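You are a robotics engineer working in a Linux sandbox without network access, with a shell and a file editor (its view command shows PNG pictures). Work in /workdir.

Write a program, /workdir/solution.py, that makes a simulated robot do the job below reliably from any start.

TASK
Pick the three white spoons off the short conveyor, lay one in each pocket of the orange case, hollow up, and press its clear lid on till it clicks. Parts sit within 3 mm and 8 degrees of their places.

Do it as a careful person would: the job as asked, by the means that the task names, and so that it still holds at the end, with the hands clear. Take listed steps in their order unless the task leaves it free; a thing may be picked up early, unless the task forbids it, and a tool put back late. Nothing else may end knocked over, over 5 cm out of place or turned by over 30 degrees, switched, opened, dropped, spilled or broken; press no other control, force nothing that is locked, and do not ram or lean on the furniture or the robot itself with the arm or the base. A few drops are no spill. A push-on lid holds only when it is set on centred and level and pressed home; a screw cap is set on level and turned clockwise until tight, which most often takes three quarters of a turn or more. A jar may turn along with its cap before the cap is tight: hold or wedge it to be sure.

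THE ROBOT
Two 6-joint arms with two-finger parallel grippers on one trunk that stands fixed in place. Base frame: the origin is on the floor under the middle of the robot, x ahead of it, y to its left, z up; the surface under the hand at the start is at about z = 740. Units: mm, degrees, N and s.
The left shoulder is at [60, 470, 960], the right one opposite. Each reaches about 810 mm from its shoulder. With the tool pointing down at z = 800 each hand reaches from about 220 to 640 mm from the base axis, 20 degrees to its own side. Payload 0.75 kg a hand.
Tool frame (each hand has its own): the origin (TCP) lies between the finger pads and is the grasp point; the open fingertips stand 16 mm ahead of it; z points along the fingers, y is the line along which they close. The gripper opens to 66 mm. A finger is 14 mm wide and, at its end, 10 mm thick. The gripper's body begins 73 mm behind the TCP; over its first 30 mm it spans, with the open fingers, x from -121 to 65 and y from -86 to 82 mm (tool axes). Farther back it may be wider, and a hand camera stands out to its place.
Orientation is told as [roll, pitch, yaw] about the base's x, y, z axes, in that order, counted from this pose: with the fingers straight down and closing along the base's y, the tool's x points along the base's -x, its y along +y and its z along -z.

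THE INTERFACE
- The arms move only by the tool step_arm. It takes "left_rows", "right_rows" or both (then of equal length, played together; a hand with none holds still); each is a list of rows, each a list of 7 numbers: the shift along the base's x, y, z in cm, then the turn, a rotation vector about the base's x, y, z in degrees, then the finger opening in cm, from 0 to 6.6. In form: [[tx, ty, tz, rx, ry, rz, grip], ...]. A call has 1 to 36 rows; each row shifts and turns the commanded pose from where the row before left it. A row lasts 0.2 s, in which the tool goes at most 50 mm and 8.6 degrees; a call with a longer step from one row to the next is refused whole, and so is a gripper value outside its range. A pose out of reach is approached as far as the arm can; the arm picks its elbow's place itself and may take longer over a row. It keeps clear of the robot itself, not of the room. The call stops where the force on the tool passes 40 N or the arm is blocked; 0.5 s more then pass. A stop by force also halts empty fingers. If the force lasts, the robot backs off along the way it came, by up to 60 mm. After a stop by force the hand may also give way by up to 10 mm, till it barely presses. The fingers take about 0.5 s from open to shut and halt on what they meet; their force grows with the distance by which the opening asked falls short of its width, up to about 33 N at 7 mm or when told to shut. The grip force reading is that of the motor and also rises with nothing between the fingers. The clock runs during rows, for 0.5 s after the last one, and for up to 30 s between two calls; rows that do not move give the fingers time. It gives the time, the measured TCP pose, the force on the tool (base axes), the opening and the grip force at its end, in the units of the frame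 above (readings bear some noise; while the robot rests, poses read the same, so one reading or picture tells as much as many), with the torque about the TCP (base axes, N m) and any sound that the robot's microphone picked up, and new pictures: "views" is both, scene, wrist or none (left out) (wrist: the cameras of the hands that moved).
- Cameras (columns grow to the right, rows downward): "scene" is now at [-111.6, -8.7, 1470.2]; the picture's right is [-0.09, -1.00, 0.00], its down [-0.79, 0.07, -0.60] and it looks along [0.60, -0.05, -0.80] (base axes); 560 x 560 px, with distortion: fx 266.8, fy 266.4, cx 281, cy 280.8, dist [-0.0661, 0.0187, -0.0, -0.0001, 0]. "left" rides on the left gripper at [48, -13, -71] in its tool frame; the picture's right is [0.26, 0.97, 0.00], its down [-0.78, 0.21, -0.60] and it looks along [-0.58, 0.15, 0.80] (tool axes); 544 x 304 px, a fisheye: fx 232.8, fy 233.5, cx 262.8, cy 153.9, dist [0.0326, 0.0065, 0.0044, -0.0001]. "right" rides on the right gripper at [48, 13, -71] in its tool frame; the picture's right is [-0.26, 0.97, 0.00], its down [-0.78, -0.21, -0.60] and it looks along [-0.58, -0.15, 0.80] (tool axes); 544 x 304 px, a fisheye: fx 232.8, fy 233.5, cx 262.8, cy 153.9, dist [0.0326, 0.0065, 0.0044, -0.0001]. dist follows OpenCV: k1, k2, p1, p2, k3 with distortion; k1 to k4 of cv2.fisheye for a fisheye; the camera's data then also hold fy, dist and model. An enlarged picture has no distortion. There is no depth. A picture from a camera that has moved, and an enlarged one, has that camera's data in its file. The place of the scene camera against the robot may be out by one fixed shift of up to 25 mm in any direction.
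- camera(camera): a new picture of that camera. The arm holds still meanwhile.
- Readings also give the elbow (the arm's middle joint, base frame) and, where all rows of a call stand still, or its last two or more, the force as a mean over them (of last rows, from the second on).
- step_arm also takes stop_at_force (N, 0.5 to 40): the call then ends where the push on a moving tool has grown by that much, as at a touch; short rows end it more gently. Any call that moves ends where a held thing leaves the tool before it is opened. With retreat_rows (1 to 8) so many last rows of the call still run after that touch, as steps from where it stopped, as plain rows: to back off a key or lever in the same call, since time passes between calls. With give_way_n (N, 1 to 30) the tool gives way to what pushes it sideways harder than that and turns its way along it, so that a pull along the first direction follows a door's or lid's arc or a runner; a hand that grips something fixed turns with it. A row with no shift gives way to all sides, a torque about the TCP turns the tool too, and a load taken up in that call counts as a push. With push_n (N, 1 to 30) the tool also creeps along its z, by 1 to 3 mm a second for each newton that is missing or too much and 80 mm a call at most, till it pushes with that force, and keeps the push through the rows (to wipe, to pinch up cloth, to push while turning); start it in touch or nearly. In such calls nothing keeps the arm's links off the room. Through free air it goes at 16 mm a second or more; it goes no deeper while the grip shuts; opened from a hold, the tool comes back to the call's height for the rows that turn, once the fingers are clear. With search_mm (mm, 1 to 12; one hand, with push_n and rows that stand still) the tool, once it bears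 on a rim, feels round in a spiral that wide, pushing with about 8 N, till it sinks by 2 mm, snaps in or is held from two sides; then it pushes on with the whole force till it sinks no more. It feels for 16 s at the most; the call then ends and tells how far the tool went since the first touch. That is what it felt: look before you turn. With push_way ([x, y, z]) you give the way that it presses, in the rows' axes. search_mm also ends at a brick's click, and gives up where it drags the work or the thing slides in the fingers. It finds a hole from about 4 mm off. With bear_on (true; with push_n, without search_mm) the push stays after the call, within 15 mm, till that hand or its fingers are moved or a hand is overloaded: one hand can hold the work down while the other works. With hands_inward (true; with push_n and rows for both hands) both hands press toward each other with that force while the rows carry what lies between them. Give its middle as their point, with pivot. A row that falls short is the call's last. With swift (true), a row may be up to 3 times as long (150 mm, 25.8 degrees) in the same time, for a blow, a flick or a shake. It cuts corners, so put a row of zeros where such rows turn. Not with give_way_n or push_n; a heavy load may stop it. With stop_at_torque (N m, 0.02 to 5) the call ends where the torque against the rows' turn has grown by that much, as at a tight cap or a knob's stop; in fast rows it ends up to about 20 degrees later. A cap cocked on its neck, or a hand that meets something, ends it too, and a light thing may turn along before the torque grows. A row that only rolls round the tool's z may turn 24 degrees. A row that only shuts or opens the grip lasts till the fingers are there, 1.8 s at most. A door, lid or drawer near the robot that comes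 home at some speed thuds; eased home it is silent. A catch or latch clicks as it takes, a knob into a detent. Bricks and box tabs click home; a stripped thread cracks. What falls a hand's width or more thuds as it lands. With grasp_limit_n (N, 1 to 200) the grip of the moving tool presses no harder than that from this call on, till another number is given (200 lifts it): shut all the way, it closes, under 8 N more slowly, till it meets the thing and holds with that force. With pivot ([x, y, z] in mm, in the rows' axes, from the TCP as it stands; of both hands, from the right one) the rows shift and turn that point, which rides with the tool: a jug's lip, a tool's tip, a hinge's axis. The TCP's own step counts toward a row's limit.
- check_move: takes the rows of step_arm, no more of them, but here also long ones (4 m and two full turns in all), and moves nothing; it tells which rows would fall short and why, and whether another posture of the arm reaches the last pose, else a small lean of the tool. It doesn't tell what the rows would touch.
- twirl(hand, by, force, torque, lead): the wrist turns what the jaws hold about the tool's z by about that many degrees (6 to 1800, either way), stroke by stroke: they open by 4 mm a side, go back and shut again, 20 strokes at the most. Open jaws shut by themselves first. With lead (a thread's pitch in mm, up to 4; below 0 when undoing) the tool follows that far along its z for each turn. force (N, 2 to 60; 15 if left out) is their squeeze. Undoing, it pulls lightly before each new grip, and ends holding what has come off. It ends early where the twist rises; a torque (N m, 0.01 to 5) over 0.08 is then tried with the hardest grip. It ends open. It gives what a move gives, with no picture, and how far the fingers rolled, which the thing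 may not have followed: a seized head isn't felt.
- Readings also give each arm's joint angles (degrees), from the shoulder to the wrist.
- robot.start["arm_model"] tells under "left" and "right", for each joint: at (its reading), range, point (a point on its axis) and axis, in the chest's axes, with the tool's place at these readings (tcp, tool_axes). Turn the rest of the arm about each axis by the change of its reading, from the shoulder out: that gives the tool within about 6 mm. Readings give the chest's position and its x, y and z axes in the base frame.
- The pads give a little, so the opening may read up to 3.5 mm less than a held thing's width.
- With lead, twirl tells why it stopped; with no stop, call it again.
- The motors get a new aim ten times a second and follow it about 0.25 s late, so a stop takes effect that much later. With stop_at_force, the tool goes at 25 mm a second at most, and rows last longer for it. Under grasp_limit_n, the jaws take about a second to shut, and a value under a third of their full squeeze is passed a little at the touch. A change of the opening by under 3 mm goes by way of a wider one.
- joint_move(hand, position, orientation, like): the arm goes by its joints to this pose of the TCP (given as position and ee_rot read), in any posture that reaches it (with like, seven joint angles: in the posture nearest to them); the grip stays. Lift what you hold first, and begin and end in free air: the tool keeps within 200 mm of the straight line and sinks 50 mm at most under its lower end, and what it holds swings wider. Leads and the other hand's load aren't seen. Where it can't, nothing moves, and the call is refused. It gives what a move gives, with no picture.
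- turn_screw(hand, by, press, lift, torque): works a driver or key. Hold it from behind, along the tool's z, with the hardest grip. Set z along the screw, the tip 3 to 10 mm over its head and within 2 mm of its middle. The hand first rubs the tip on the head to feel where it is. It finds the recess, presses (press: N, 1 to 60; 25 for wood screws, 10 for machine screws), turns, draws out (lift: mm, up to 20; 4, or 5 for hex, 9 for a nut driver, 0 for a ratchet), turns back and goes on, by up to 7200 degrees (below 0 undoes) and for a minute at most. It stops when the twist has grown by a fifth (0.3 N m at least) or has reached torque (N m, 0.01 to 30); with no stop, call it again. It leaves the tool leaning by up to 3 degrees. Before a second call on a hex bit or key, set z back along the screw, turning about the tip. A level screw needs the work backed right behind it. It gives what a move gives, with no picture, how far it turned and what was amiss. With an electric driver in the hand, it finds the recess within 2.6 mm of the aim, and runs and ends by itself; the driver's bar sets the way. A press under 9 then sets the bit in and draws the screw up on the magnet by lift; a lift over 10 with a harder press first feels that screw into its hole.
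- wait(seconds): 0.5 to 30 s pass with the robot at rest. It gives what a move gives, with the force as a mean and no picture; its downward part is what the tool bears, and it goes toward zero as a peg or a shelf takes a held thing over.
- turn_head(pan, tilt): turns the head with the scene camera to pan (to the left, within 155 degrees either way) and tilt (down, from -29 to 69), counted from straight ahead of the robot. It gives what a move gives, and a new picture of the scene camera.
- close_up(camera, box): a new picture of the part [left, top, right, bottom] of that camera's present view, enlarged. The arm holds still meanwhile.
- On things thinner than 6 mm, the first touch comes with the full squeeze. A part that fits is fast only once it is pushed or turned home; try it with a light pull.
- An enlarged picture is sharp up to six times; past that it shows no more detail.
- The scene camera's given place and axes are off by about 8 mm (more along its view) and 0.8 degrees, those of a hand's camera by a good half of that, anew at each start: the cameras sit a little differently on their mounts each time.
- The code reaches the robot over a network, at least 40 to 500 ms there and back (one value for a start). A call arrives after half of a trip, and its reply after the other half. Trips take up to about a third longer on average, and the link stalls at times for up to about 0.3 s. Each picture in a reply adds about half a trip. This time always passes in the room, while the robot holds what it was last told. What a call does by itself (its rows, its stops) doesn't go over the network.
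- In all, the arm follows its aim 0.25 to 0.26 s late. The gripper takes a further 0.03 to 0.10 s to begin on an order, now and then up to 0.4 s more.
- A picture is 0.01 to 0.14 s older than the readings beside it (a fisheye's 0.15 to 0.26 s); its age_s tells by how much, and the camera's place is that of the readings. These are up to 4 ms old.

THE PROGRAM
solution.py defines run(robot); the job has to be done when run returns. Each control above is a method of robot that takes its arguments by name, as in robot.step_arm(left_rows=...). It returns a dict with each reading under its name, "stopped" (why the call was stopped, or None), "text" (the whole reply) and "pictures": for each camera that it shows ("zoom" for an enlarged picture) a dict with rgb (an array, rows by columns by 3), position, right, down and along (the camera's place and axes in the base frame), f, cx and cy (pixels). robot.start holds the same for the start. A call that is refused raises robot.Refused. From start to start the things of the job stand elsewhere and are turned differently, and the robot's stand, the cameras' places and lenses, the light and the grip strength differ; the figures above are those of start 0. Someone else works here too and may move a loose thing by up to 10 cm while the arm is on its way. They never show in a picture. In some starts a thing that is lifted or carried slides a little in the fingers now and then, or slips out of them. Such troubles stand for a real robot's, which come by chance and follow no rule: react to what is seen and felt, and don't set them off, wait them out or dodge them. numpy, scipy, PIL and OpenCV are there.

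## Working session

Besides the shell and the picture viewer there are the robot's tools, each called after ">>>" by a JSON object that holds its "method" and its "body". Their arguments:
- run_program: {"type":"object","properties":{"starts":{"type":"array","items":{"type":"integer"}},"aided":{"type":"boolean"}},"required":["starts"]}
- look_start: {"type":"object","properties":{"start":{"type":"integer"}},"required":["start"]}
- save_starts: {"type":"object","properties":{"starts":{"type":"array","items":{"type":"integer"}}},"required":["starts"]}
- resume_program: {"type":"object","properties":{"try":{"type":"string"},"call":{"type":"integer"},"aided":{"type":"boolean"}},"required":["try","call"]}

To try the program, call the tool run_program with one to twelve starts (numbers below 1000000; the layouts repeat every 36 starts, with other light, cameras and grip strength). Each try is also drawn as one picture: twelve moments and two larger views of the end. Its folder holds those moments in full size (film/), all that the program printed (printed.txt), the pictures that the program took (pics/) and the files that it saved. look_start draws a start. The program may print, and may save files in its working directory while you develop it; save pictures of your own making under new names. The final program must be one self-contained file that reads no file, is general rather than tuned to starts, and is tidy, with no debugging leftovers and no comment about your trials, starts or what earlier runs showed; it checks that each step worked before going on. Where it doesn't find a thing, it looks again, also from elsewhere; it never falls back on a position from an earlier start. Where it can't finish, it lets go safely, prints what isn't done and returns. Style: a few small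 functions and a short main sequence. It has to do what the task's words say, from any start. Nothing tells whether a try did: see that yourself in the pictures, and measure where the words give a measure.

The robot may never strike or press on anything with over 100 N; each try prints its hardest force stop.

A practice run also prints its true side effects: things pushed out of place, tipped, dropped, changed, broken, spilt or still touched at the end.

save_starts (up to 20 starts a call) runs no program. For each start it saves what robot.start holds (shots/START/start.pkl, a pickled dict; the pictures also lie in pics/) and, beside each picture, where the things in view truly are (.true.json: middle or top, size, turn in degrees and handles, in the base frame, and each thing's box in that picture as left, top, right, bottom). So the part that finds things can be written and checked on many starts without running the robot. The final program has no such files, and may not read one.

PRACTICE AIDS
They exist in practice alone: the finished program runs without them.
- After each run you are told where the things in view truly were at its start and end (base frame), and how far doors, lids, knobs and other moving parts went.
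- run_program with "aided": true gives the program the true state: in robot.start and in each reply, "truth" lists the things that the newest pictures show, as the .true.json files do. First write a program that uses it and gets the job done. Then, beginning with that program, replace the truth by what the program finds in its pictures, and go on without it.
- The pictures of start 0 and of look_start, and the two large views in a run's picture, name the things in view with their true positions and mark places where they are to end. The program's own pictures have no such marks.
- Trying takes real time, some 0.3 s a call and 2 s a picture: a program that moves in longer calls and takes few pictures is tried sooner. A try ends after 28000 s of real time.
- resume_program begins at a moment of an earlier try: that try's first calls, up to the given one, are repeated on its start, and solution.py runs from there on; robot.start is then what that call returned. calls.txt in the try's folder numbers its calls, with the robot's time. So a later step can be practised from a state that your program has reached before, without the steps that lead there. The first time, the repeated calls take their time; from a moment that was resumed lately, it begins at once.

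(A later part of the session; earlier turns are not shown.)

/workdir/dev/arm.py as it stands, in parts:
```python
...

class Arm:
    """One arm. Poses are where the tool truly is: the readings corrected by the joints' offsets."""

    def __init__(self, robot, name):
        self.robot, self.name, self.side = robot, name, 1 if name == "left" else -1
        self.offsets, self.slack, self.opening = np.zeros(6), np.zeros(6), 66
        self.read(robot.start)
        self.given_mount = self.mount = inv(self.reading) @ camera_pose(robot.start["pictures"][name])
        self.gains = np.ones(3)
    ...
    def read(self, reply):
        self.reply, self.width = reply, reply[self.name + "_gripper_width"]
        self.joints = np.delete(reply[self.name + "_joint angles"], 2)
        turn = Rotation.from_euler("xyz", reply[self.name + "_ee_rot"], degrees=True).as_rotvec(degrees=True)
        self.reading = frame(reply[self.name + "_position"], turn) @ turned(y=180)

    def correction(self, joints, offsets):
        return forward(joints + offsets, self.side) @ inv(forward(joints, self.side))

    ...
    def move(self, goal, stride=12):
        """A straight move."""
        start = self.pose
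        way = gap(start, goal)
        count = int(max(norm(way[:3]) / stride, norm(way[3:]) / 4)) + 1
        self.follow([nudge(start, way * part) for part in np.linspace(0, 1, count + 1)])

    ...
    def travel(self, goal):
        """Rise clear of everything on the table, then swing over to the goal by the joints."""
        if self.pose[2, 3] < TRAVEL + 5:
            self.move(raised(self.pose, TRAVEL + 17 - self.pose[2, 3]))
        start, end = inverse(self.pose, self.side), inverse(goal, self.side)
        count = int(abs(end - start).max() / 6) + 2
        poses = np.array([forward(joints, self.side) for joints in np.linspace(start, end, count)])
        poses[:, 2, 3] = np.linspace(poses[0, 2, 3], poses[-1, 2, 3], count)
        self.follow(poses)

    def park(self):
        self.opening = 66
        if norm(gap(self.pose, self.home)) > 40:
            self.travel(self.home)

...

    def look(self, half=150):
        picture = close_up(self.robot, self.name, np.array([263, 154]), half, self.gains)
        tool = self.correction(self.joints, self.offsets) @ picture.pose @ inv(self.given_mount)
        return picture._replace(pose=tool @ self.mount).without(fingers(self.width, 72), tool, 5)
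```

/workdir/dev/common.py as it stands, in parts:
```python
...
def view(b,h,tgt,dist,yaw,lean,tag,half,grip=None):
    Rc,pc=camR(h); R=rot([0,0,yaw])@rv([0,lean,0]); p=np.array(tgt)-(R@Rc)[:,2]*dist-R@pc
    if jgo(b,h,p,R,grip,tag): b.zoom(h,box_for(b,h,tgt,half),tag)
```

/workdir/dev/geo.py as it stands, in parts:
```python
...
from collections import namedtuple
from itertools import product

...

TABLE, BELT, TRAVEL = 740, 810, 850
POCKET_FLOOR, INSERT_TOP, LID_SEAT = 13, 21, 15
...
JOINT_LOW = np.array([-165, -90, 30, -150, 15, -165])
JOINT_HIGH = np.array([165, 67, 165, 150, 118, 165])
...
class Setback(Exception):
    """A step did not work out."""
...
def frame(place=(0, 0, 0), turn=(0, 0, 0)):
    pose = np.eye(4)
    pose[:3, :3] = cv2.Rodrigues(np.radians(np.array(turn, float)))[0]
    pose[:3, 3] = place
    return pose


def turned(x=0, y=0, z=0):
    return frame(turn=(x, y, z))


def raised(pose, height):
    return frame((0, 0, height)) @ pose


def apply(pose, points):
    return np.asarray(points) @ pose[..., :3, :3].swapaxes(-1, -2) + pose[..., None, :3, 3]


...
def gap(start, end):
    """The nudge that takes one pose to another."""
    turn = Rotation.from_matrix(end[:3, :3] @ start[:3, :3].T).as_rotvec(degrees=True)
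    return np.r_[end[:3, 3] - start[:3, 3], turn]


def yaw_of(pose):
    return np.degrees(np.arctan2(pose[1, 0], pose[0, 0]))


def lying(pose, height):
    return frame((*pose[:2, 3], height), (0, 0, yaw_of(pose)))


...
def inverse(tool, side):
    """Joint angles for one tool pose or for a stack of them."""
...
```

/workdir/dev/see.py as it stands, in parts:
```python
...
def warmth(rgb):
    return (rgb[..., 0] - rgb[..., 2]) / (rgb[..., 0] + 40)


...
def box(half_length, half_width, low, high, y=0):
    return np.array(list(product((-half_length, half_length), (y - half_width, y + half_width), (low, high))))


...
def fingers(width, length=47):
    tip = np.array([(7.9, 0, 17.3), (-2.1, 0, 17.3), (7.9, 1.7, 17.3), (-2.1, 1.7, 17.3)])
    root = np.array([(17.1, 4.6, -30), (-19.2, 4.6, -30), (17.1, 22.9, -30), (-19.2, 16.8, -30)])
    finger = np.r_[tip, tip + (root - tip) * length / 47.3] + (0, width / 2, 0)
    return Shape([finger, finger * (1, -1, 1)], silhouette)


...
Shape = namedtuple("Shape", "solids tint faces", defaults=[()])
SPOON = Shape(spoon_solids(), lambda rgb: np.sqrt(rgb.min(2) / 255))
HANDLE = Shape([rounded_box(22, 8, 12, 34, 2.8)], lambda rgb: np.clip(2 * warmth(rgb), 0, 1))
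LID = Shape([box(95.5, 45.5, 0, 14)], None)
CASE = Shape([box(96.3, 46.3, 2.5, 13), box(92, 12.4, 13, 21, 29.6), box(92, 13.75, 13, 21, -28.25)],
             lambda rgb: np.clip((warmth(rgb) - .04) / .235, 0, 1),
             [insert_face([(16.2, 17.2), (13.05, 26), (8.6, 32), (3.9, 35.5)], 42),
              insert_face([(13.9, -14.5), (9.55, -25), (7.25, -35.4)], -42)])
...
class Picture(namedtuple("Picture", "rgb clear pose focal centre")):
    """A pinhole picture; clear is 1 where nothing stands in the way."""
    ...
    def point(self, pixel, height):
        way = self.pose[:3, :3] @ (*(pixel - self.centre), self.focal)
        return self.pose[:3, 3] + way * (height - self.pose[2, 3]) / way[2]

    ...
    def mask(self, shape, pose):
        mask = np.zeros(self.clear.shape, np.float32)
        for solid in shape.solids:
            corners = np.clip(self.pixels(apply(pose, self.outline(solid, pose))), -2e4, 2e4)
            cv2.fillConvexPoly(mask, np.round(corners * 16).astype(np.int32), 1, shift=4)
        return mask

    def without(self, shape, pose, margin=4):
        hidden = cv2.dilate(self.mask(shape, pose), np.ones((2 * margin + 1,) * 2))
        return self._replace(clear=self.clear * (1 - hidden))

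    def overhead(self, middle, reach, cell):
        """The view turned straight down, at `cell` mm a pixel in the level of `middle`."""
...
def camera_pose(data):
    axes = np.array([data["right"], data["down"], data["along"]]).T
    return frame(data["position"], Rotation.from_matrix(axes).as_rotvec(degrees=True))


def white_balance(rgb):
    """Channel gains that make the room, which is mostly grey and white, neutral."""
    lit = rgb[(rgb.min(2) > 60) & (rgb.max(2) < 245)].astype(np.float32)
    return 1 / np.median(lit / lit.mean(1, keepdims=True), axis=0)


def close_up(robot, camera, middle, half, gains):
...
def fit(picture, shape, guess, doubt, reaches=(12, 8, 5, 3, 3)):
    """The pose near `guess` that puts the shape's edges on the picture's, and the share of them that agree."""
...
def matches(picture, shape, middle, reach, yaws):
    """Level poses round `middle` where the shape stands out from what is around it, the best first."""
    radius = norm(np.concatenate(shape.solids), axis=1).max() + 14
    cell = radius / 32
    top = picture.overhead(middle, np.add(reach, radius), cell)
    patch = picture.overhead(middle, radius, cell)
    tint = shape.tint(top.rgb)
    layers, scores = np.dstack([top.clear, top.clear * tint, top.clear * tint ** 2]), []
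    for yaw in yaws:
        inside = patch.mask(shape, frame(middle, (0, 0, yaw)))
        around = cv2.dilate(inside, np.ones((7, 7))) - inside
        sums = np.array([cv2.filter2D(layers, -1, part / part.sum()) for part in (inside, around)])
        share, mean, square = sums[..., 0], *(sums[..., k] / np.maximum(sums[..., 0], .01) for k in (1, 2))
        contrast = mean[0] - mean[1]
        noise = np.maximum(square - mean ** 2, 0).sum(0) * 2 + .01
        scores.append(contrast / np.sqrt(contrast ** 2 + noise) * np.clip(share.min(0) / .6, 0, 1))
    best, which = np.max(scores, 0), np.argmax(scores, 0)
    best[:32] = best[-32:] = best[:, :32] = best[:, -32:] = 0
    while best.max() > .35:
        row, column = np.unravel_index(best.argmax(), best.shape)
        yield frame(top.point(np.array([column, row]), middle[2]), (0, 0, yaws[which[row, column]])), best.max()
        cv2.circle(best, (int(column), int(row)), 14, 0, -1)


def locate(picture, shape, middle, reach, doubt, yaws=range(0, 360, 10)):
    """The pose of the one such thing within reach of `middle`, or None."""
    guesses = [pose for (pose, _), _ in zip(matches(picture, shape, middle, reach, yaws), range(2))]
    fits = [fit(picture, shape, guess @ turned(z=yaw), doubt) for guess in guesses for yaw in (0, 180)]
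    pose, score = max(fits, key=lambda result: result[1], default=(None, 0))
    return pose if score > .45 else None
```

```bash
cd /workdir/dev; python3 - <<'EOF'
s=open('geo.py').read()
s=s.replace("TABLE, BELT, TRAVEL = 740, 810, 850","TABLE, BELT, TRAVEL = 740, 810, 872")
s=s.replace("from itertools import product","from itertools import islice, product")
open('geo.py','w').write(s)
s=open('arm.py').read()
s=s.replace('''        if self.pose[2, 3] < TRAVEL + 5:
            self.move(raised(self.pose, TRAVEL + 17 - self.pose[2, 3]))
''','''        if self.pose[2, 3] < TRAVEL - 12:
            self.move(hovering(self.pose))
''')
s=s.replace('''class Arm:''','''def hovering(tool, height=TRAVEL):
    lifted = tool.copy()
    lifted[..., 2, 3] = np.maximum(tool[..., 2, 3], height)
    return lifted


class Arm:''')
s=s.replace('''    def look(self, half=150):
        picture = close_up(self.robot, self.name, np.array([263, 154]), half, self.gains)
        tool = self.correction(self.joints, self.offsets) @ picture.pose @ inv(self.given_mount)
        return picture._replace(pose=tool @ self.mount).without(fingers(self.width, 72), tool, 5)
''','''    def look(self):
        picture = close_up(self.robot, self.name, np.array([263, 152]), 150, self.gains)
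        self.reading = picture.pose @ inv(self.given_mount)
        return picture._replace(pose=self.pose @ self.mount).without(fingers(self.width, 72), self.pose, 5)

    def measure_camera(self):
        """Find the hand camera's colour cast and its place on the hand, from the fingers held before the wall."""
        self.opening = 66
        for yaw in (-30, -10, -45):
            self.travel(frame((380, 330 * self.side, 1050), (0, 0, yaw * self.side)) @ turned(y=132))
            picture = self.look()
            gains = white_balance(picture.rgb)
            picture = picture._replace(rgb=picture.rgb * gains, clear=np.ones_like(picture.clear), pose=self.mount)
            fits = [fit(picture, fingers(self.width), frame(self.mount[:3, 2] * shift), (6, 6, 6, .6, .6, .6),
                        (24, 16, 10, 6, 3, 3)) for shift in (-12, 0, 12)]
            seen, score = max(fits, key=lambda result: result[1])
            if score > .62:
                self.mount, self.gains = inv(seen) @ self.mount, self.gains * gains
                return
        raise Setback(f"the {self.name} camera does not show its fingers")
''')
open('arm.py','w').write(s)
s=open('see.py').read()
s=s.replace("guesses = [pose for (pose, _), _ in zip(matches(picture, shape, middle, reach, yaws), range(2))]","guesses = islice(matches(picture, shape, middle, reach, yaws), 2)")
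s=s.replace("(0, 0, yaws[which[row, column]])), best.max()","(0, 0, yaws[which[row, column]]))")
open('see.py','w').write(s)
EOF
cat > world.py <<'EOF'
# ---------------------------------------------------------------- the workplace

LEVEL = (8, 8, 1, .5, .5, 15)
LOOSE = (8, 8, 4, 1.5, 1.5, 15)
HAND = np.array([(x, y * s, z) for s in (-1, 1) for x, y, z in (
    (68, 25, -60), (65, 50, -75), (30, 86, -73), (-30, 86, -73), (-75, 50, -78), (-121, 45, -88), (-121, 45, -150))])


class Workplace:
    """What the head camera has last shown: the conveyor, the case, the lid and the spoons."""

    def __init__(self, robot, arms):
        self.robot, self.arms, self.fix = robot, arms, np.eye(4)
        self.head = robot.turn_head(pan=0, tilt=50)["pictures"]["scene"]
        self.gains = white_balance(self.head["rgb"])
        self.belt = self.case = self.lid = None
        self.white, self.scorched = [], []

    def overview(self):
        """The table from above, joined from two close-ups taken with the arms out of the way."""
        for arm in self.arms:
            arm.park()
        head = Picture(None, None, camera_pose(self.head), self.head["f"], np.array([self.head["cx"], self.head["cy"]]))
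        halves = []
        for y in (-250, 250):
            corners = head.pixels(apply(frame((430, y, TABLE)), box(215, 280, 0, 60)))
            picture = close_up(self.robot, "scene", corners.mean(0), np.ptp(corners, axis=0).max() / 2, self.gains)
            halves.append(picture._replace(pose=self.fix @ picture.pose).overhead((480, 0, 780), (310, 600), 1))
        right, left = halves
        return right._replace(rgb=np.where(left.clear[..., None] > 0, left.rgb, right.rgb),
                              clear=np.maximum(left.clear, right.clear))

    def find_belt(self, top):
        blue = np.uint8((warmth(top.rgb[..., ::-1]) > .17) & (top.clear > 0))
        _, labels = cv2.connectedComponents(cv2.morphologyEx(blue, cv2.MORPH_OPEN, np.ones((7, 7))))
        pixels = np.argwhere(labels == 1 + np.bincount(labels.ravel(), minlength=2)[1:].argmax())[:, ::-1]
        if len(pixels) < 15000:
            raise Setback("the conveyor is not to be seen")
        low, high = (top.point(pixel, BELT) for pixel in np.percentile(pixels, (1, 99), axis=0))
        self.belt, self.belt_reach = frame((low + high) / 2), abs(high[1] - low[1]) / 2

    def conveyor(self):
        return Shape([box(66, self.belt_reach + 70, TABLE - BELT, 1, 40)], None)

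    def relief(self, things=()):
        """A function that gives the height of the furniture and of the things under any points."""
        def cells(points):
            return np.clip((points[..., :2] + (0, 800)) / 2, 0, (499, 799)).astype(np.int32)

        at_table = lying(self.belt, TABLE)
        solids = [apply(at_table @ frame((-30, 0, 0)), box(215, self.belt_reach + 300, -1, 0, -150)),
                  apply(at_table, box(105, self.belt_reach + 70, 0, 25, 40)),
                  apply(self.belt, self.conveyor().solids[0]), apply(self.belt, box(52, self.belt_reach - 10, -1, 0)),
                  apply(at_table @ frame((385, 0, 0)), box(200, 800, 0, 2000)), box(192, 800, 0, 840)]
        solids += [apply(pose, solid) for shape, pose in things if pose is not None for solid in shape.solids]
        heights = np.zeros((800, 500), np.float32)
        for solid in solids:
            cv2.fillConvexPoly(heights, cv2.convexHull(cells(solid)), float(solid[:, 2].max()))
        return lambda points: heights[tuple(np.moveaxis(cells(points), -1, 0)[::-1])]

    def things(self, apart_from=None):
        things = [(CASE, self.case), (LID, self.lid), *((SPOON, pose) for pose in self.white + self.scorched)]
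        return [(shape, pose) for shape, pose in things if pose is not apart_from]

    def find_case(self, picture):
        beside = picture.without(self.conveyor(), self.belt)
        return locate(beside, CASE, (380, 0, TABLE), (170, 470), LEVEL, range(0, 180, 10))

    def find_lid(self, picture):
        beside = picture.without(self.conveyor(), self.belt, 8)
        lid = locate(beside, HANDLE, (380, 0, TABLE), (170, 500), LEVEL, range(0, 180, 10))
        if lid is not None and self.case is not None and (abs(apply(inv(self.case), [lid[:3, 3]])[0, :2]) < (110, 60)).all():
            lid = locate(beside, HANDLE, lying(lid, TABLE + LID_SEAT)[:3, 3], 30, LEVEL, range(0, 180, 10))
        return lid

    def find_spoons(self, picture):
        """Spoons on the belt, the table, the case or the lid, the surest first, and whether each is white."""
        ground, found = self.relief([(Shape(CASE.solids[:1], None), self.case), (LID, self.lid)]), []
        for guess in islice(matches(picture, SPOON, (self.belt[0, 3] - 60, 0, 780), (230, 520), range(0, 360, 10)), 14):
            pixel = picture.pixels(apply(guess, [(0, 0, 8)]))[0]
            height = BELT if ground(picture.point(pixel, BELT + 8)) in (BELT, BELT + 1) else TABLE
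            height = max(height, ground(picture.point(pixel, TABLE + 21)) if height == TABLE else 0)
            if height > BELT:
                continue
            guess = frame(picture.point(pixel, height + 8) - (0, 0, 8), (0, 0, yaw_of(guess)))
            pose, score = max((fit(picture, SPOON, start, LEVEL, (6, 4, 3, 2))
                               for start in (guess, guess @ frame((10, 0, 0), (0, 0, 180)))), key=lambda result: result[1])
            bowl = picture.mask(Shape(SPOON.solids[:1], None), pose) * picture.clear > 0
            if score > .6 and bowl.any():
                found.append((score, pose, np.median(warmth(picture.rgb[bowl])) < .17))
        return [entry[1:] for entry in sorted(found, key=lambda entry: -entry[0])]

    def survey(self):
        top = self.overview()
        self.find_belt(top)
        self.case = self.find_case(top)
        self.lid = self.find_lid(top)
        spoons = self.find_spoons(top)
        self.white = [pose for pose, white in spoons if white][:3]
        self.scorched = [pose for pose, white in spoons if not white]
        return top


def strain(arm, tools, ground, height=TRAVEL):
    """How awkward each tool pose and the one above it are: infinite if out of reach or too near something."""
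    joints = inverse(np.stack([tools, hovering(tools, height)]), arm.side)
    room = np.minimum(joints - JOINT_LOW, JOINT_HIGH - joints).min((0, -1))
    cost = np.full(room.shape, np.inf)
    body = apply(tools[room > 0], HAND)
    clearance = (body[..., 2] - ground(body)).min(-1)
    cost[room > 0] = np.where(clearance > 7, 2 * np.exp(-room[room > 0] / 4) + 3 * np.exp(-abs(clearance) / 10), np.inf)
    return cost


def viewpoints(arm, target, ground, count):
    """Tool poses, well apart, from which the hand camera looks at the target."""
    choices = []
    for yaw in range(0, 360, 20):
        for distance, lean in product((210, 270, 340, 420), (15, 35, -10, 55)):
            tool = frame(target, (0, 0, yaw)) @ turned(y=180 + lean)
            tool = tool @ frame(-arm.mount[:3, 3] - distance * arm.mount[:3, :3] @ (0, -.15, 1))
            if tool[2, 3] > TRAVEL - 20 and strain(arm, hovering(tool)[None], ground)[0] < .5:
                choices.append(hovering(tool))
                break
    choices.sort(key=lambda tool: inverse(tool, arm.side)[5])
    return [choices[int(k)] for k in np.linspace(0, len(choices) - 1, min(count, len(choices)))]


def calibrate(place):
    """Find both arms' joint offsets and the head camera's true place from views of the case."""
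    top = place.survey()
    if place.case is None:
        raise Setback("the case is not to be seen")
    views = []
    for arm in place.arms:
        for tool in viewpoints(arm, place.case[:3, 3], place.relief(), 5):
            arm.travel(tool)
            picture = arm.look()
            seen = locate(picture, CASE, place.case[:3, 3], 60, (20, 20, 15, 4, 4, 8), yaw_of(place.case) + np.arange(-10, 11, 5))
            if seen is not None:
                views.append((arm, arm.joints, arm.reading @ inv(arm.pose) @ seen))
        arm.park()

    def misses(unknown):
        case, offsets = frame((*unknown[:2], TABLE), (0, 0, unknown[2])), dict(zip(place.arms, unknown[3:].reshape(2, 6)))
        gaps = [gap(case, arm.correction(joints, offsets[arm]) @ seen) / (1, 1, 1, .4, .4, .4) for arm, joints, seen in views]
        return np.r_[np.ravel(gaps), unknown[3:] / np.tile((2, .4, .4, 3, 3, 3), 2)]

    if min(sum(view[0] is arm for view in views) for arm in place.arms) < 3:
        raise Setback("the hand cameras do not show the case")
    start = np.r_[place.case[:2, 3], yaw_of(views[0][2]), np.zeros(12)]
    solved = least_squares(misses, start, loss="soft_l1")
    if np.percentile(abs(solved.fun), 92) > 3:
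        raise Setback("the views of the case do not agree")
    for arm, offsets in zip(place.arms, solved.x[3:].reshape(2, 6)):
        arm.offsets = offsets
    case = frame((*solved.x[:2], TABLE), (0, 0, solved.x[2]))
    seen, _ = fit(top, CASE, place.case, (20, 20, 20, 1, 1, 3), (4, 3, 3))
    place.fix = case @ inv(seen) @ place.fix


EOF
cat > dbg.py <<'EOF'

import pickle,time as _time
LOG=[]; np.set_printoptions(suppress=True,precision=2,linewidth=200)
class Spy:
    def __init__(s,r): s._r=r; s.start=r.start; s.Refused=r.Refused; s.truth=r.start.get('truth',[]); LOG.append(('start',{},r.start))
    def __getattr__(s,k):
        f=getattr(s._r,k)
        def g(**kw):
            r=f(**kw); LOG.append((k,kw,r))
            if r.get('stopped') or r.get('heard'): print('  #',len(LOG)-1,r.get('time_s'),(r.get('stopped') or '')[:90],r.get('heard') or '')
            return r
        return g
EOF
cat > e13.py <<'EOF'
def run(robot):
    robot=Spy(robot)
    try:
        arms=[Arm(robot,'left'),Arm(robot,'right')]
        for a in arms: a.measure_camera(); a.park(); print(gap(a.given_mount,a.mount),a.gains)
        place=Workplace(robot,arms)
        calibrate(place); print([a.offsets for a in arms],gap(np.eye(4),place.fix))
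        place.survey()
        for sh,T in place.things(): print(None if T is None else (T[:3,3].round(1),round(yaw_of(T),1)))
    finally: pickle.dump(LOG,open('log.pkl','wb'))
EOF
cat geo.py see.py arm.py world.py dbg.py e13.py > ../solution.py
```

```text
(no output)
```

>>> {"method": "run_program", "body": {"starts": [1,9], "aided": true}}

```text
start 1: the program ran to its end; ended at 123 s after 35 calls; force stops 0; side effects: none; picture: runs/019_start1/film.png
truly, at the start (base frame, mm): spoon case middle [325.0, 54.0, 750.0], turned 75.0 degrees; long spoon middle [504.0, 137.0, 814.0], turned -62.0 degrees; long spoon middle [481.0, -85.0, 814.0], turned 162.0 degrees; long spoon middle [519.0, -179.0, 814.0], turned 132.0 degrees; case lid middle [341.0, -258.0, 757.0], turned 95.0 degrees; long scorched spoon middle [500.0, -300.0, 814.0], turned -160.0 degrees; long scorched spoon middle [505.0, -5.0, 814.0], turned 38.0 degrees
truly, at the end (base frame, mm): spoon case middle [325.0, 54.0, 750.0], turned 75.0 degrees; long spoon middle [504.0, 137.0, 814.0], turned -62.0 degrees; long spoon middle [481.0, -85.0, 814.0], turned 162.0 degrees; long spoon middle [519.0, -179.0, 814.0], turned 132.0 degrees; case lid middle [341.0, -258.0, 757.0], turned 95.0 degrees; long scorched spoon middle [500.0, -300.0, 814.0], turned -160.0 degrees; door lever middle [672.0, 562.0, 1021.0], turned to -0.0 degrees (shut 0.0, open 40.0)
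truly, parts that move: door lever turns from 0 (shut) to 40 (open) degrees: -0 at the start, -0 to -0 on the way, -0 at the end
[ 0.6  -1.02 -2.26 -0.01  0.17 -0.24] [1.04 0.99 0.97]
[-1.92 -4.38  8.04 -0.28 -0.08  0.3 ] [1.02 1.   0.98]
[array([ 1.08,  0.17, -0.05, -4.48, -1.25,  0.46]), array([-0.38, -0.01, -0.69,  1.89, -1.64, -4.32])] [ 6.05 18.66 -6.81  0.31  0.54  0.46]
(array([330.9,  57.3, 740. ]), np.float64(75.2))
(array([ 349.4, -251.4,  739.9]), np.float64(96.5))
(array([504.5, 140.4, 810. ]), np.float64(-62.2))
(array([484.6, -78.4, 810. ]), np.float64(161.8))
(array([ 521.4, -169.9,  810. ]), np.float64(131.7))
(array([507. ,   0.6, 810. ]), np.float64(39.6))
(array([ 504.5, -289.5,  810. ]), np.float64(-159.2))

start 9: the program crashed; ended at 78 s after 21 calls; force stops 0; side effects: none; picture: runs/019_start9/film.png
truly, at the start (base frame, mm): spoon case middle [352.0, 345.0, 750.0], turned -104.0 degrees; long spoon middle [469.0, 338.0, 814.0], turned -130.0 degrees; long spoon middle [502.0, 96.0, 814.0], turned 163.0 degrees; long spoon middle [484.0, -12.0, 814.0], turned 92.0 degrees; case lid middle [313.0, 2.0, 757.0], turned -90.0 degrees; long scorched spoon middle [505.0, 195.0, 814.0], turned 38.0 degrees
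truly, at the end (base frame, mm): spoon case middle [352.0, 345.0, 750.0], turned -104.0 degrees; long spoon middle [469.0, 338.0, 814.0], turned -130.0 degrees; long spoon middle [502.0, 96.0, 814.0], turned 163.0 degrees; long spoon middle [484.0, -12.0, 814.0], turned 92.0 degrees; case lid middle [313.0, 2.0, 757.0], turned -90.0 degrees; long scorched spoon middle [505.0, 195.0, 814.0], turned 38.0 degrees; door lever middle [672.0, 762.0, 1021.0], turned to -0.0 degrees (shut 0.0, open 40.0)
truly, parts that move: door lever turns from 0 (shut) to 40 (open) degrees: -0 at the start, -0 to -0 on the way, -0 at the end
[-4.75 -2.65  9.11  0.   -0.34  0.25] [0.98 1.   1.01]
[-6.89 -0.23  1.28 -0.25 -0.21 -0.92] [1.01 1.   0.99]
Traceback (most recent call last):
  File "solution.py", line 584, in run
    calibrate(place); print([a.offsets for a in arms],gap(np.eye(4),place.fix))
    ~~~~~~~~~^^^^^^^
  File "solution.py", line 554, in calibrate
    raise Setback("the hand cameras do not show the case")
<run_path>.Setback: the hand cameras do not show the case
```

```bash
cd /workdir; cat dev/geo.py dev/see.py
```

```text
"""Lay the three white spoons from the conveyor in the orange case and press its lid on.

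Lengths are in mm, angles in degrees, poses are 4 x 4 matrices in the base frame. A thing's own frame has its
origin under its middle and x along its length (toward the tip, for a spoon).
"""
from collections import namedtuple
from itertools import islice, product

import cv2
import numpy as np
from numpy.linalg import inv, norm
from scipy.ndimage import map_coordinates
from scipy.optimize import least_squares
from scipy.spatial.transform import Rotation

TABLE, BELT, TRAVEL = 740, 810, 872
POCKET_FLOOR, INSERT_TOP, LID_SEAT = 13, 21, 15
SHOULDER = np.array([60, 470, 960])
JOINT_LOW = np.array([-165, -90, 30, -150, 15, -165])
JOINT_HIGH = np.array([165, 67, 165, 150, 118, 165])
BACKLASH = np.array([.2, .62, .14, 0, .04, .14])


class Setback(Exception):
    """A step did not work out."""


# ---------------------------------------------------------------- poses

def frame(place=(0, 0, 0), turn=(0, 0, 0)):
    pose = np.eye(4)
    pose[:3, :3] = cv2.Rodrigues(np.radians(np.array(turn, float)))[0]
    pose[:3, 3] = place
    return pose


def turned(x=0, y=0, z=0):
    return frame(turn=(x, y, z))


def raised(pose, height):
    return frame((0, 0, height)) @ pose


def apply(pose, points):
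    return np.asarray(points) @ pose[..., :3, :3].swapaxes(-1, -2) + pose[..., None, :3, 3]


def nudge(pose, step):
    """The pose shifted by step[:3] and turned about its own origin by step[3:], in the base's axes."""
    moved = turned(*step[3:]) @ pose
    moved[:3, 3] = pose[:3, 3] + step[:3]
    return moved


def gap(start, end):
    """The nudge that takes one pose to another."""
    turn = Rotation.from_matrix(end[:3, :3] @ start[:3, :3].T).as_rotvec(degrees=True)
    return np.r_[end[:3, 3] - start[:3, 3], turn]


def yaw_of(pose):
    return np.degrees(np.arctan2(pose[1, 0], pose[0, 0]))


def lying(pose, height):
    return frame((*pose[:2, 3], height), (0, 0, yaw_of(pose)))


def forward(joints, side):
    pan, lift, bend, roll, pitch, spin = joints
    return (frame(SHOULDER * (1, side, 1), (0, 0, -side * pan)) @ turned(y=lift)
            @ frame((60, 0, 300), (0, bend - 90, 0)) @ frame((300, 0, 0), (-side * roll, 0, 0))
            @ turned(y=pitch) @ turned(x=-side * spin) @ frame((199.5, 0, 0), (0, 90, 0)))


def inverse(tool, side):
    """Joint angles for one tool pose or for a stack of them."""
    x, y, z = np.moveaxis(tool[..., :3, 3] - 199.5 * tool[..., :3, 2] - SHOULDER * (1, side, 1), -1, 0)
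    upper, slant, span = np.hypot(60, 300), np.arctan2(60, 300), np.sqrt(x * x + y * y + z * z)
    pan = np.arctan2(y, x)
    lift = np.arccos(z / span) - np.arccos(np.clip((60 ** 2 + span ** 2) / (2 * upper * span), -1, 1))
    bend = np.arccos(np.clip((span ** 2 - upper ** 2 - 300 ** 2) / (600 * upper), -1, 1))
    sin, cos = np.sin(lift + bend), np.cos(lift + bend)
    forearm = [(sin * np.cos(pan), sin * np.sin(pan), cos), (-np.sin(pan), np.cos(pan), 0 * pan),
               (-cos * np.cos(pan), -cos * np.sin(pan), sin)]
    a, b, c = (np.einsum("i...,...ij->j...", np.array(axis), tool[..., :3, :3]) for axis in forearm)
    return np.degrees(np.stack([-side * pan, lift - slant, bend + slant, -side * np.arctan2(b[2], -c[2]),
                                np.arccos(np.clip(a[2], -1, 1)), -side * np.arctan2(a[1], -a[0])], -1))


# ---------------------------------------------------------------- what the things look like

def warmth(rgb):
    return (rgb[..., 0] - rgb[..., 2]) / (rgb[..., 0] + 40)


def silhouette(rgb):
    """1 on what is dark before the wall, holes in it included."""
    _, labels = cv2.connectedComponents(np.uint8(rgb.max(2) > 110))
    wall = np.uint8(labels == 1 + np.bincount(labels.ravel(), minlength=2)[1:].argmax())
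    return np.clip(2.2 - rgb.max(2) * cv2.dilate(wall, np.ones((7, 7))) / 70, 0, 1)


def box(half_length, half_width, low, high, y=0):
    return np.array(list(product((-half_length, half_length), (y - half_width, y + half_width), (low, high))))


def rounded_box(half_length, half_width, low, high, radius):
    core = box(half_length - radius, half_width - radius, low + radius, high - radius)
    ways = np.array([way for way in product((-1, 0, 1), repeat=3) if any(way)])
    return (core[:, None] + radius * ways / norm(ways, axis=1)[:, None]).reshape(-1, 3)


def insert_face(notch, edge):
    """Top outline of one of the case's two blocks, each with three half pockets."""
    notch, mouth = [(-x, y) for x, y in notch] + notch[::-1], notch[0][1]
    corners = [(-92, edge), (-92, mouth), *((x + k, y) for k in (-60, 0, 60) for x, y in notch), (92, mouth), (92, edge)]
    return np.c_[corners, np.full(len(corners), INSERT_TOP)]


def spoon_solids():
    t = np.radians(np.arange(0, 360, 15))
    rim = np.c_[6.3 + 27.7 * np.cos(t), 17 * np.sin(t) * (1 - .1 * np.cos(t)), 8 + 0 * t]
    stub = np.array([(-14, 10.2, 8), (-34, 6.1, 8), (-34, 3.8, 0), (-14, 6.6, 1)])
    return [np.r_[rim, rim * (1, .97, .9)], np.r_[stub, stub * (1, -1, 1)]]


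def fingers(width, length=47):
    tip = np.array([(7.9, 0, 17.3), (-2.1, 0, 17.3), (7.9, 1.7, 17.3), (-2.1, 1.7, 17.3)])
    root = np.array([(17.1, 4.6, -30), (-19.2, 4.6, -30), (17.1, 22.9, -30), (-19.2, 16.8, -30)])
    finger = np.r_[tip, tip + (root - tip) * length / 47.3] + (0, width / 2, 0)
    return Shape([finger, finger * (1, -1, 1)], silhouette)


# Convex solids give the silhouette, tint is high on the thing, faces are outlined by shadow inside it.
Shape = namedtuple("Shape", "solids tint faces", defaults=[()])
SPOON = Shape(spoon_solids(), lambda rgb: np.sqrt(rgb.min(2) / 255))
HANDLE = Shape([rounded_box(22, 8, 12, 34, 2.8)], lambda rgb: np.clip(2 * warmth(rgb), 0, 1))
LID = Shape([box(95.5, 45.5, 0, 14)], None)
CASE = Shape([box(96.3, 46.3, 2.5, 13), box(92, 12.4, 13, 21, 29.6), box(92, 13.75, 13, 21, -28.25)],
             lambda rgb: np.clip((warmth(rgb) - .04) / .235, 0, 1),
             [insert_face([(16.2, 17.2), (13.05, 26), (8.6, 32), (3.9, 35.5)], 42),
              insert_face([(13.9, -14.5), (9.55, -25), (7.25, -35.4)], -42)])
POCKETS = np.array([frame((x, 0, POCKET_FLOOR), (0, 0, 90)) for x in (-60, 0, 60)])


# ---------------------------------------------------------------- finding them in pictures

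class Picture(namedtuple("Picture", "rgb clear pose focal centre")):
    """A pinhole picture; clear is 1 where nothing stands in the way."""

    def pixels(self, points):
        seen = apply(inv(self.pose), points)
        return self.centre + self.focal * seen[:, :2] / np.maximum(seen[:, 2:], 1)

    def point(self, pixel, height):
        way = self.pose[:3, :3] @ (*(pixel - self.centre), self.focal)
        return self.pose[:3, 3] + way * (height - self.pose[2, 3]) / way[2]

    def outline(self, solid, pose):
        return solid[cv2.convexHull(self.pixels(apply(pose, solid)).astype(np.float32), returnPoints=False)[:, 0]]

    def mask(self, shape, pose):
        mask = np.zeros(self.clear.shape, np.float32)
        for solid in shape.solids:
            corners = np.clip(self.pixels(apply(pose, self.outline(solid, pose))), -2e4, 2e4)
            cv2.fillConvexPoly(mask, np.round(corners * 16).astype(np.int32), 1, shift=4)
        return mask

    def without(self, shape, pose, margin=4):
        hidden = cv2.dilate(self.mask(shape, pose), np.ones((2 * margin + 1,) * 2))
        return self._replace(clear=self.clear * (1 - hidden))

    def overhead(self, middle, reach, cell):
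        """The view turned straight down, at `cell` mm a pixel in the level of `middle`."""
        size = 2 * (np.ones(2) * reach / cell).astype(int) + 1
        top = Picture(None, None, frame(self.pose[:3, 3], (180, 0, 0)), (self.pose[2, 3] - middle[2]) / cell, 0)
        top = top._replace(centre=size // 2 - top.pixels([middle])[0])
        source, target = (np.c_[p.focal * np.eye(3, 2), (*p.centre, 1)] @ p.pose[:3, :3].T for p in (self, top))
        layers = cv2.GaussianBlur(np.dstack([self.rgb, self.clear]), (0, 0), max(.4 * self.focal / top.focal, .3))
        layers = cv2.warpPerspective(layers, target @ inv(source), tuple(size))
        return top._replace(rgb=layers[..., :3], clear=np.float32(layers[..., 3] > .99))


def camera_pose(data):
    axes = np.array([data["right"], data["down"], data["along"]]).T
    return frame(data["position"], Rotation.from_matrix(axes).as_rotvec(degrees=True))


def white_balance(rgb):
    """Channel gains that make the room, which is mostly grey and white, neutral."""
    lit = rgb[(rgb.min(2) > 60) & (rgb.max(2) < 245)].astype(np.float32)
    return 1 / np.median(lit / lit.mean(1, keepdims=True), axis=0)


def close_up(robot, camera, middle, half, gains):
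    size = np.array(robot.start["pictures"][camera]["rgb"].shape[1::-1])
    half = min(half, size.min() / 2 - 1)
    middle = np.clip(middle, half, size - half)
    data = robot.close_up(camera=camera, box=[int(v) for v in (*middle - half, *middle + half)])["pictures"]["zoom"]
    rgb = np.float32(data["rgb"] * gains)
    return Picture(rgb, np.ones_like(rgb[..., 0]), camera_pose(data), data["f"], np.array([data["cx"], data["cy"]]))


def sample(image, pixels, order=1, outside=np.nan):
    return map_coordinates(image, [pixels[..., 1], pixels[..., 0]], order=order, cval=outside)


def edge_points(picture, polygon, pose):
    """Points along a closed polygon and their outward normals in the picture."""
    corners = picture.pixels(apply(pose, polygon))
    sides = np.roll(corners, -1, 0) - corners
    lengths = norm(sides, axis=1)
    side = np.searchsorted(np.cumsum(lengths), along := np.arange(.01, lengths.sum(), max(5, lengths.sum() / 400)))
    rest = ((np.cumsum(lengths)[side] - along) / lengths[side])[:, None]
    normals = sides[side, ::-1] * (1, -1) / lengths[side, None]
    winding = np.sign(np.sum(corners[:, 0] * sides[:, 1] - corners[:, 1] * sides[:, 0]))
    return polygon[side] * rest + np.roll(polygon, -1, 0)[side] * (1 - rest), normals * winding


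def nearest_fall(image, pixels, normals, reach):
    """How far along each normal the image falls most steeply, and how steeply."""
    steps = np.arange(-reach - 1, reach + 1.01, .5)
    values = sample(image, pixels[:, None] + steps[None, :, None] * normals[:, None])
    falls = np.nan_to_num(values[:, :-2] - values[:, 2:])
    best = 1 + np.argmax(falls[:, 1:-1] * (1 - .3 * (steps[2:-2] / reach) ** 2), 1)
    before, peak, after = (falls[np.arange(len(best)), best + k] for k in (-1, 0, 1))
    return steps[best + 1] + np.clip((after - before) / np.maximum(2 * peak - before - after, 1e-6), -1, 1) / 4, peak


def visible_edges(picture, shape, pose, images, reach):
    """The shape's edge points in plain view, their normals, the pixels that match them and the match's strength."""
    mask, found = picture.mask(shape, pose), []
    polygons = [(picture.outline(solid, pose), 0) for solid in shape.solids] + [(face, 1) for face in shape.faces]
    for polygon, inner in polygons:
        points, normals = edge_points(picture, polygon, pose)
        pixels = picture.pixels(apply(pose, points))
        keep = (sample(mask, pixels + 2 * normals, 0, -1) == inner) & (sample(picture.clear, pixels, 0, 0) > 0)
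        points, normals, pixels = points[keep], normals[keep], pixels[keep]
        shifts, falls = nearest_fall(images[inner], pixels, normals, reach)
        found.append((points, normals, pixels + shifts[:, None] * normals, np.clip((falls - .006) / .02, 0, 1)))
    return map(np.concatenate, zip(*found))


def fit(picture, shape, guess, doubt, reaches=(12, 8, 5, 3, 3)):
    """The pose near `guess` that puts the shape's edges on the picture's, and the share of them that agree."""
    images = [cv2.GaussianBlur(image, (0, 0), 1) for image in (shape.tint(picture.rgb), picture.rgb[..., 2] / 255)]
    pose, prior = guess, np.diag(4 / np.square(doubt))
    for reach in reaches:
        points, normals, targets, strength = visible_edges(picture, shape, pose, images, reach)
        if len(points) < 15:
            return guess, 0

        def misses(trial):
            return ((targets - picture.pixels(apply(trial, points))) * normals).sum(1)

        for narrowing in (2, 3, 4, 5):
            miss = misses(pose)
            slopes = np.array([miss - misses(nudge(pose, step)) for step in np.eye(6) / 100]) * 100
            weighted = slopes * strength / (1 + (miss * narrowing / reach) ** 2) ** 2
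            pose = nudge(pose, np.linalg.solve(weighted @ slopes.T + prior, weighted @ miss + prior @ gap(pose, guess)))
    return pose, np.mean(strength * (abs(miss) < 1.3))


def matches(picture, shape, middle, reach, yaws):
    """Level poses round `middle` where the shape stands out from what is around it, the best first."""
    radius = norm(np.concatenate(shape.solids), axis=1).max() + 14
    cell = radius / 32
    top = picture.overhead(middle, np.add(reach, radius), cell)
    patch = picture.overhead(middle, radius, cell)
    tint = shape.tint(top.rgb)
    layers, scores = np.dstack([top.clear, top.clear * tint, top.clear * tint ** 2]), []
    for yaw in yaws:
        inside = patch.mask(shape, frame(middle, (0, 0, yaw)))
        around = cv2.dilate(inside, np.ones((7, 7))) - inside
        sums = np.array([cv2.filter2D(layers, -1, part / part.sum()) for part in (inside, around)])
        share, mean, square = sums[..., 0], *(sums[..., k] / np.maximum(sums[..., 0], .01) for k in (1, 2))
        contrast = mean[0] - mean[1]
        noise = np.maximum(square - mean ** 2, 0).sum(0) * 2 + .01
        scores.append(contrast / np.sqrt(contrast ** 2 + noise) * np.clip(share.min(0) / .6, 0, 1))
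    best, which = np.max(scores, 0), np.argmax(scores, 0)
    best[:32] = best[-32:] = best[:, :32] = best[:, -32:] = 0
    while best.max() > .35:
        row, column = np.unravel_index(best.argmax(), best.shape)
        yield frame(top.point(np.array([column, row]), middle[2]), (0, 0, yaws[which[row, column]]))
        cv2.circle(best, (int(column), int(row)), 14, 0, -1)


def locate(picture, shape, middle, reach, doubt, yaws=range(0, 360, 10)):
    """The pose of the one such thing within reach of `middle`, or None."""
    guesses = islice(matches(picture, shape, middle, reach, yaws), 2)
    fits = [fit(picture, shape, guess @ turned(z=yaw), doubt) for guess in guesses for yaw in (0, 180)]
    pose, score = max(fits, key=lambda result: result[1], default=(None, 0))
    return pose if score > .45 else None
```

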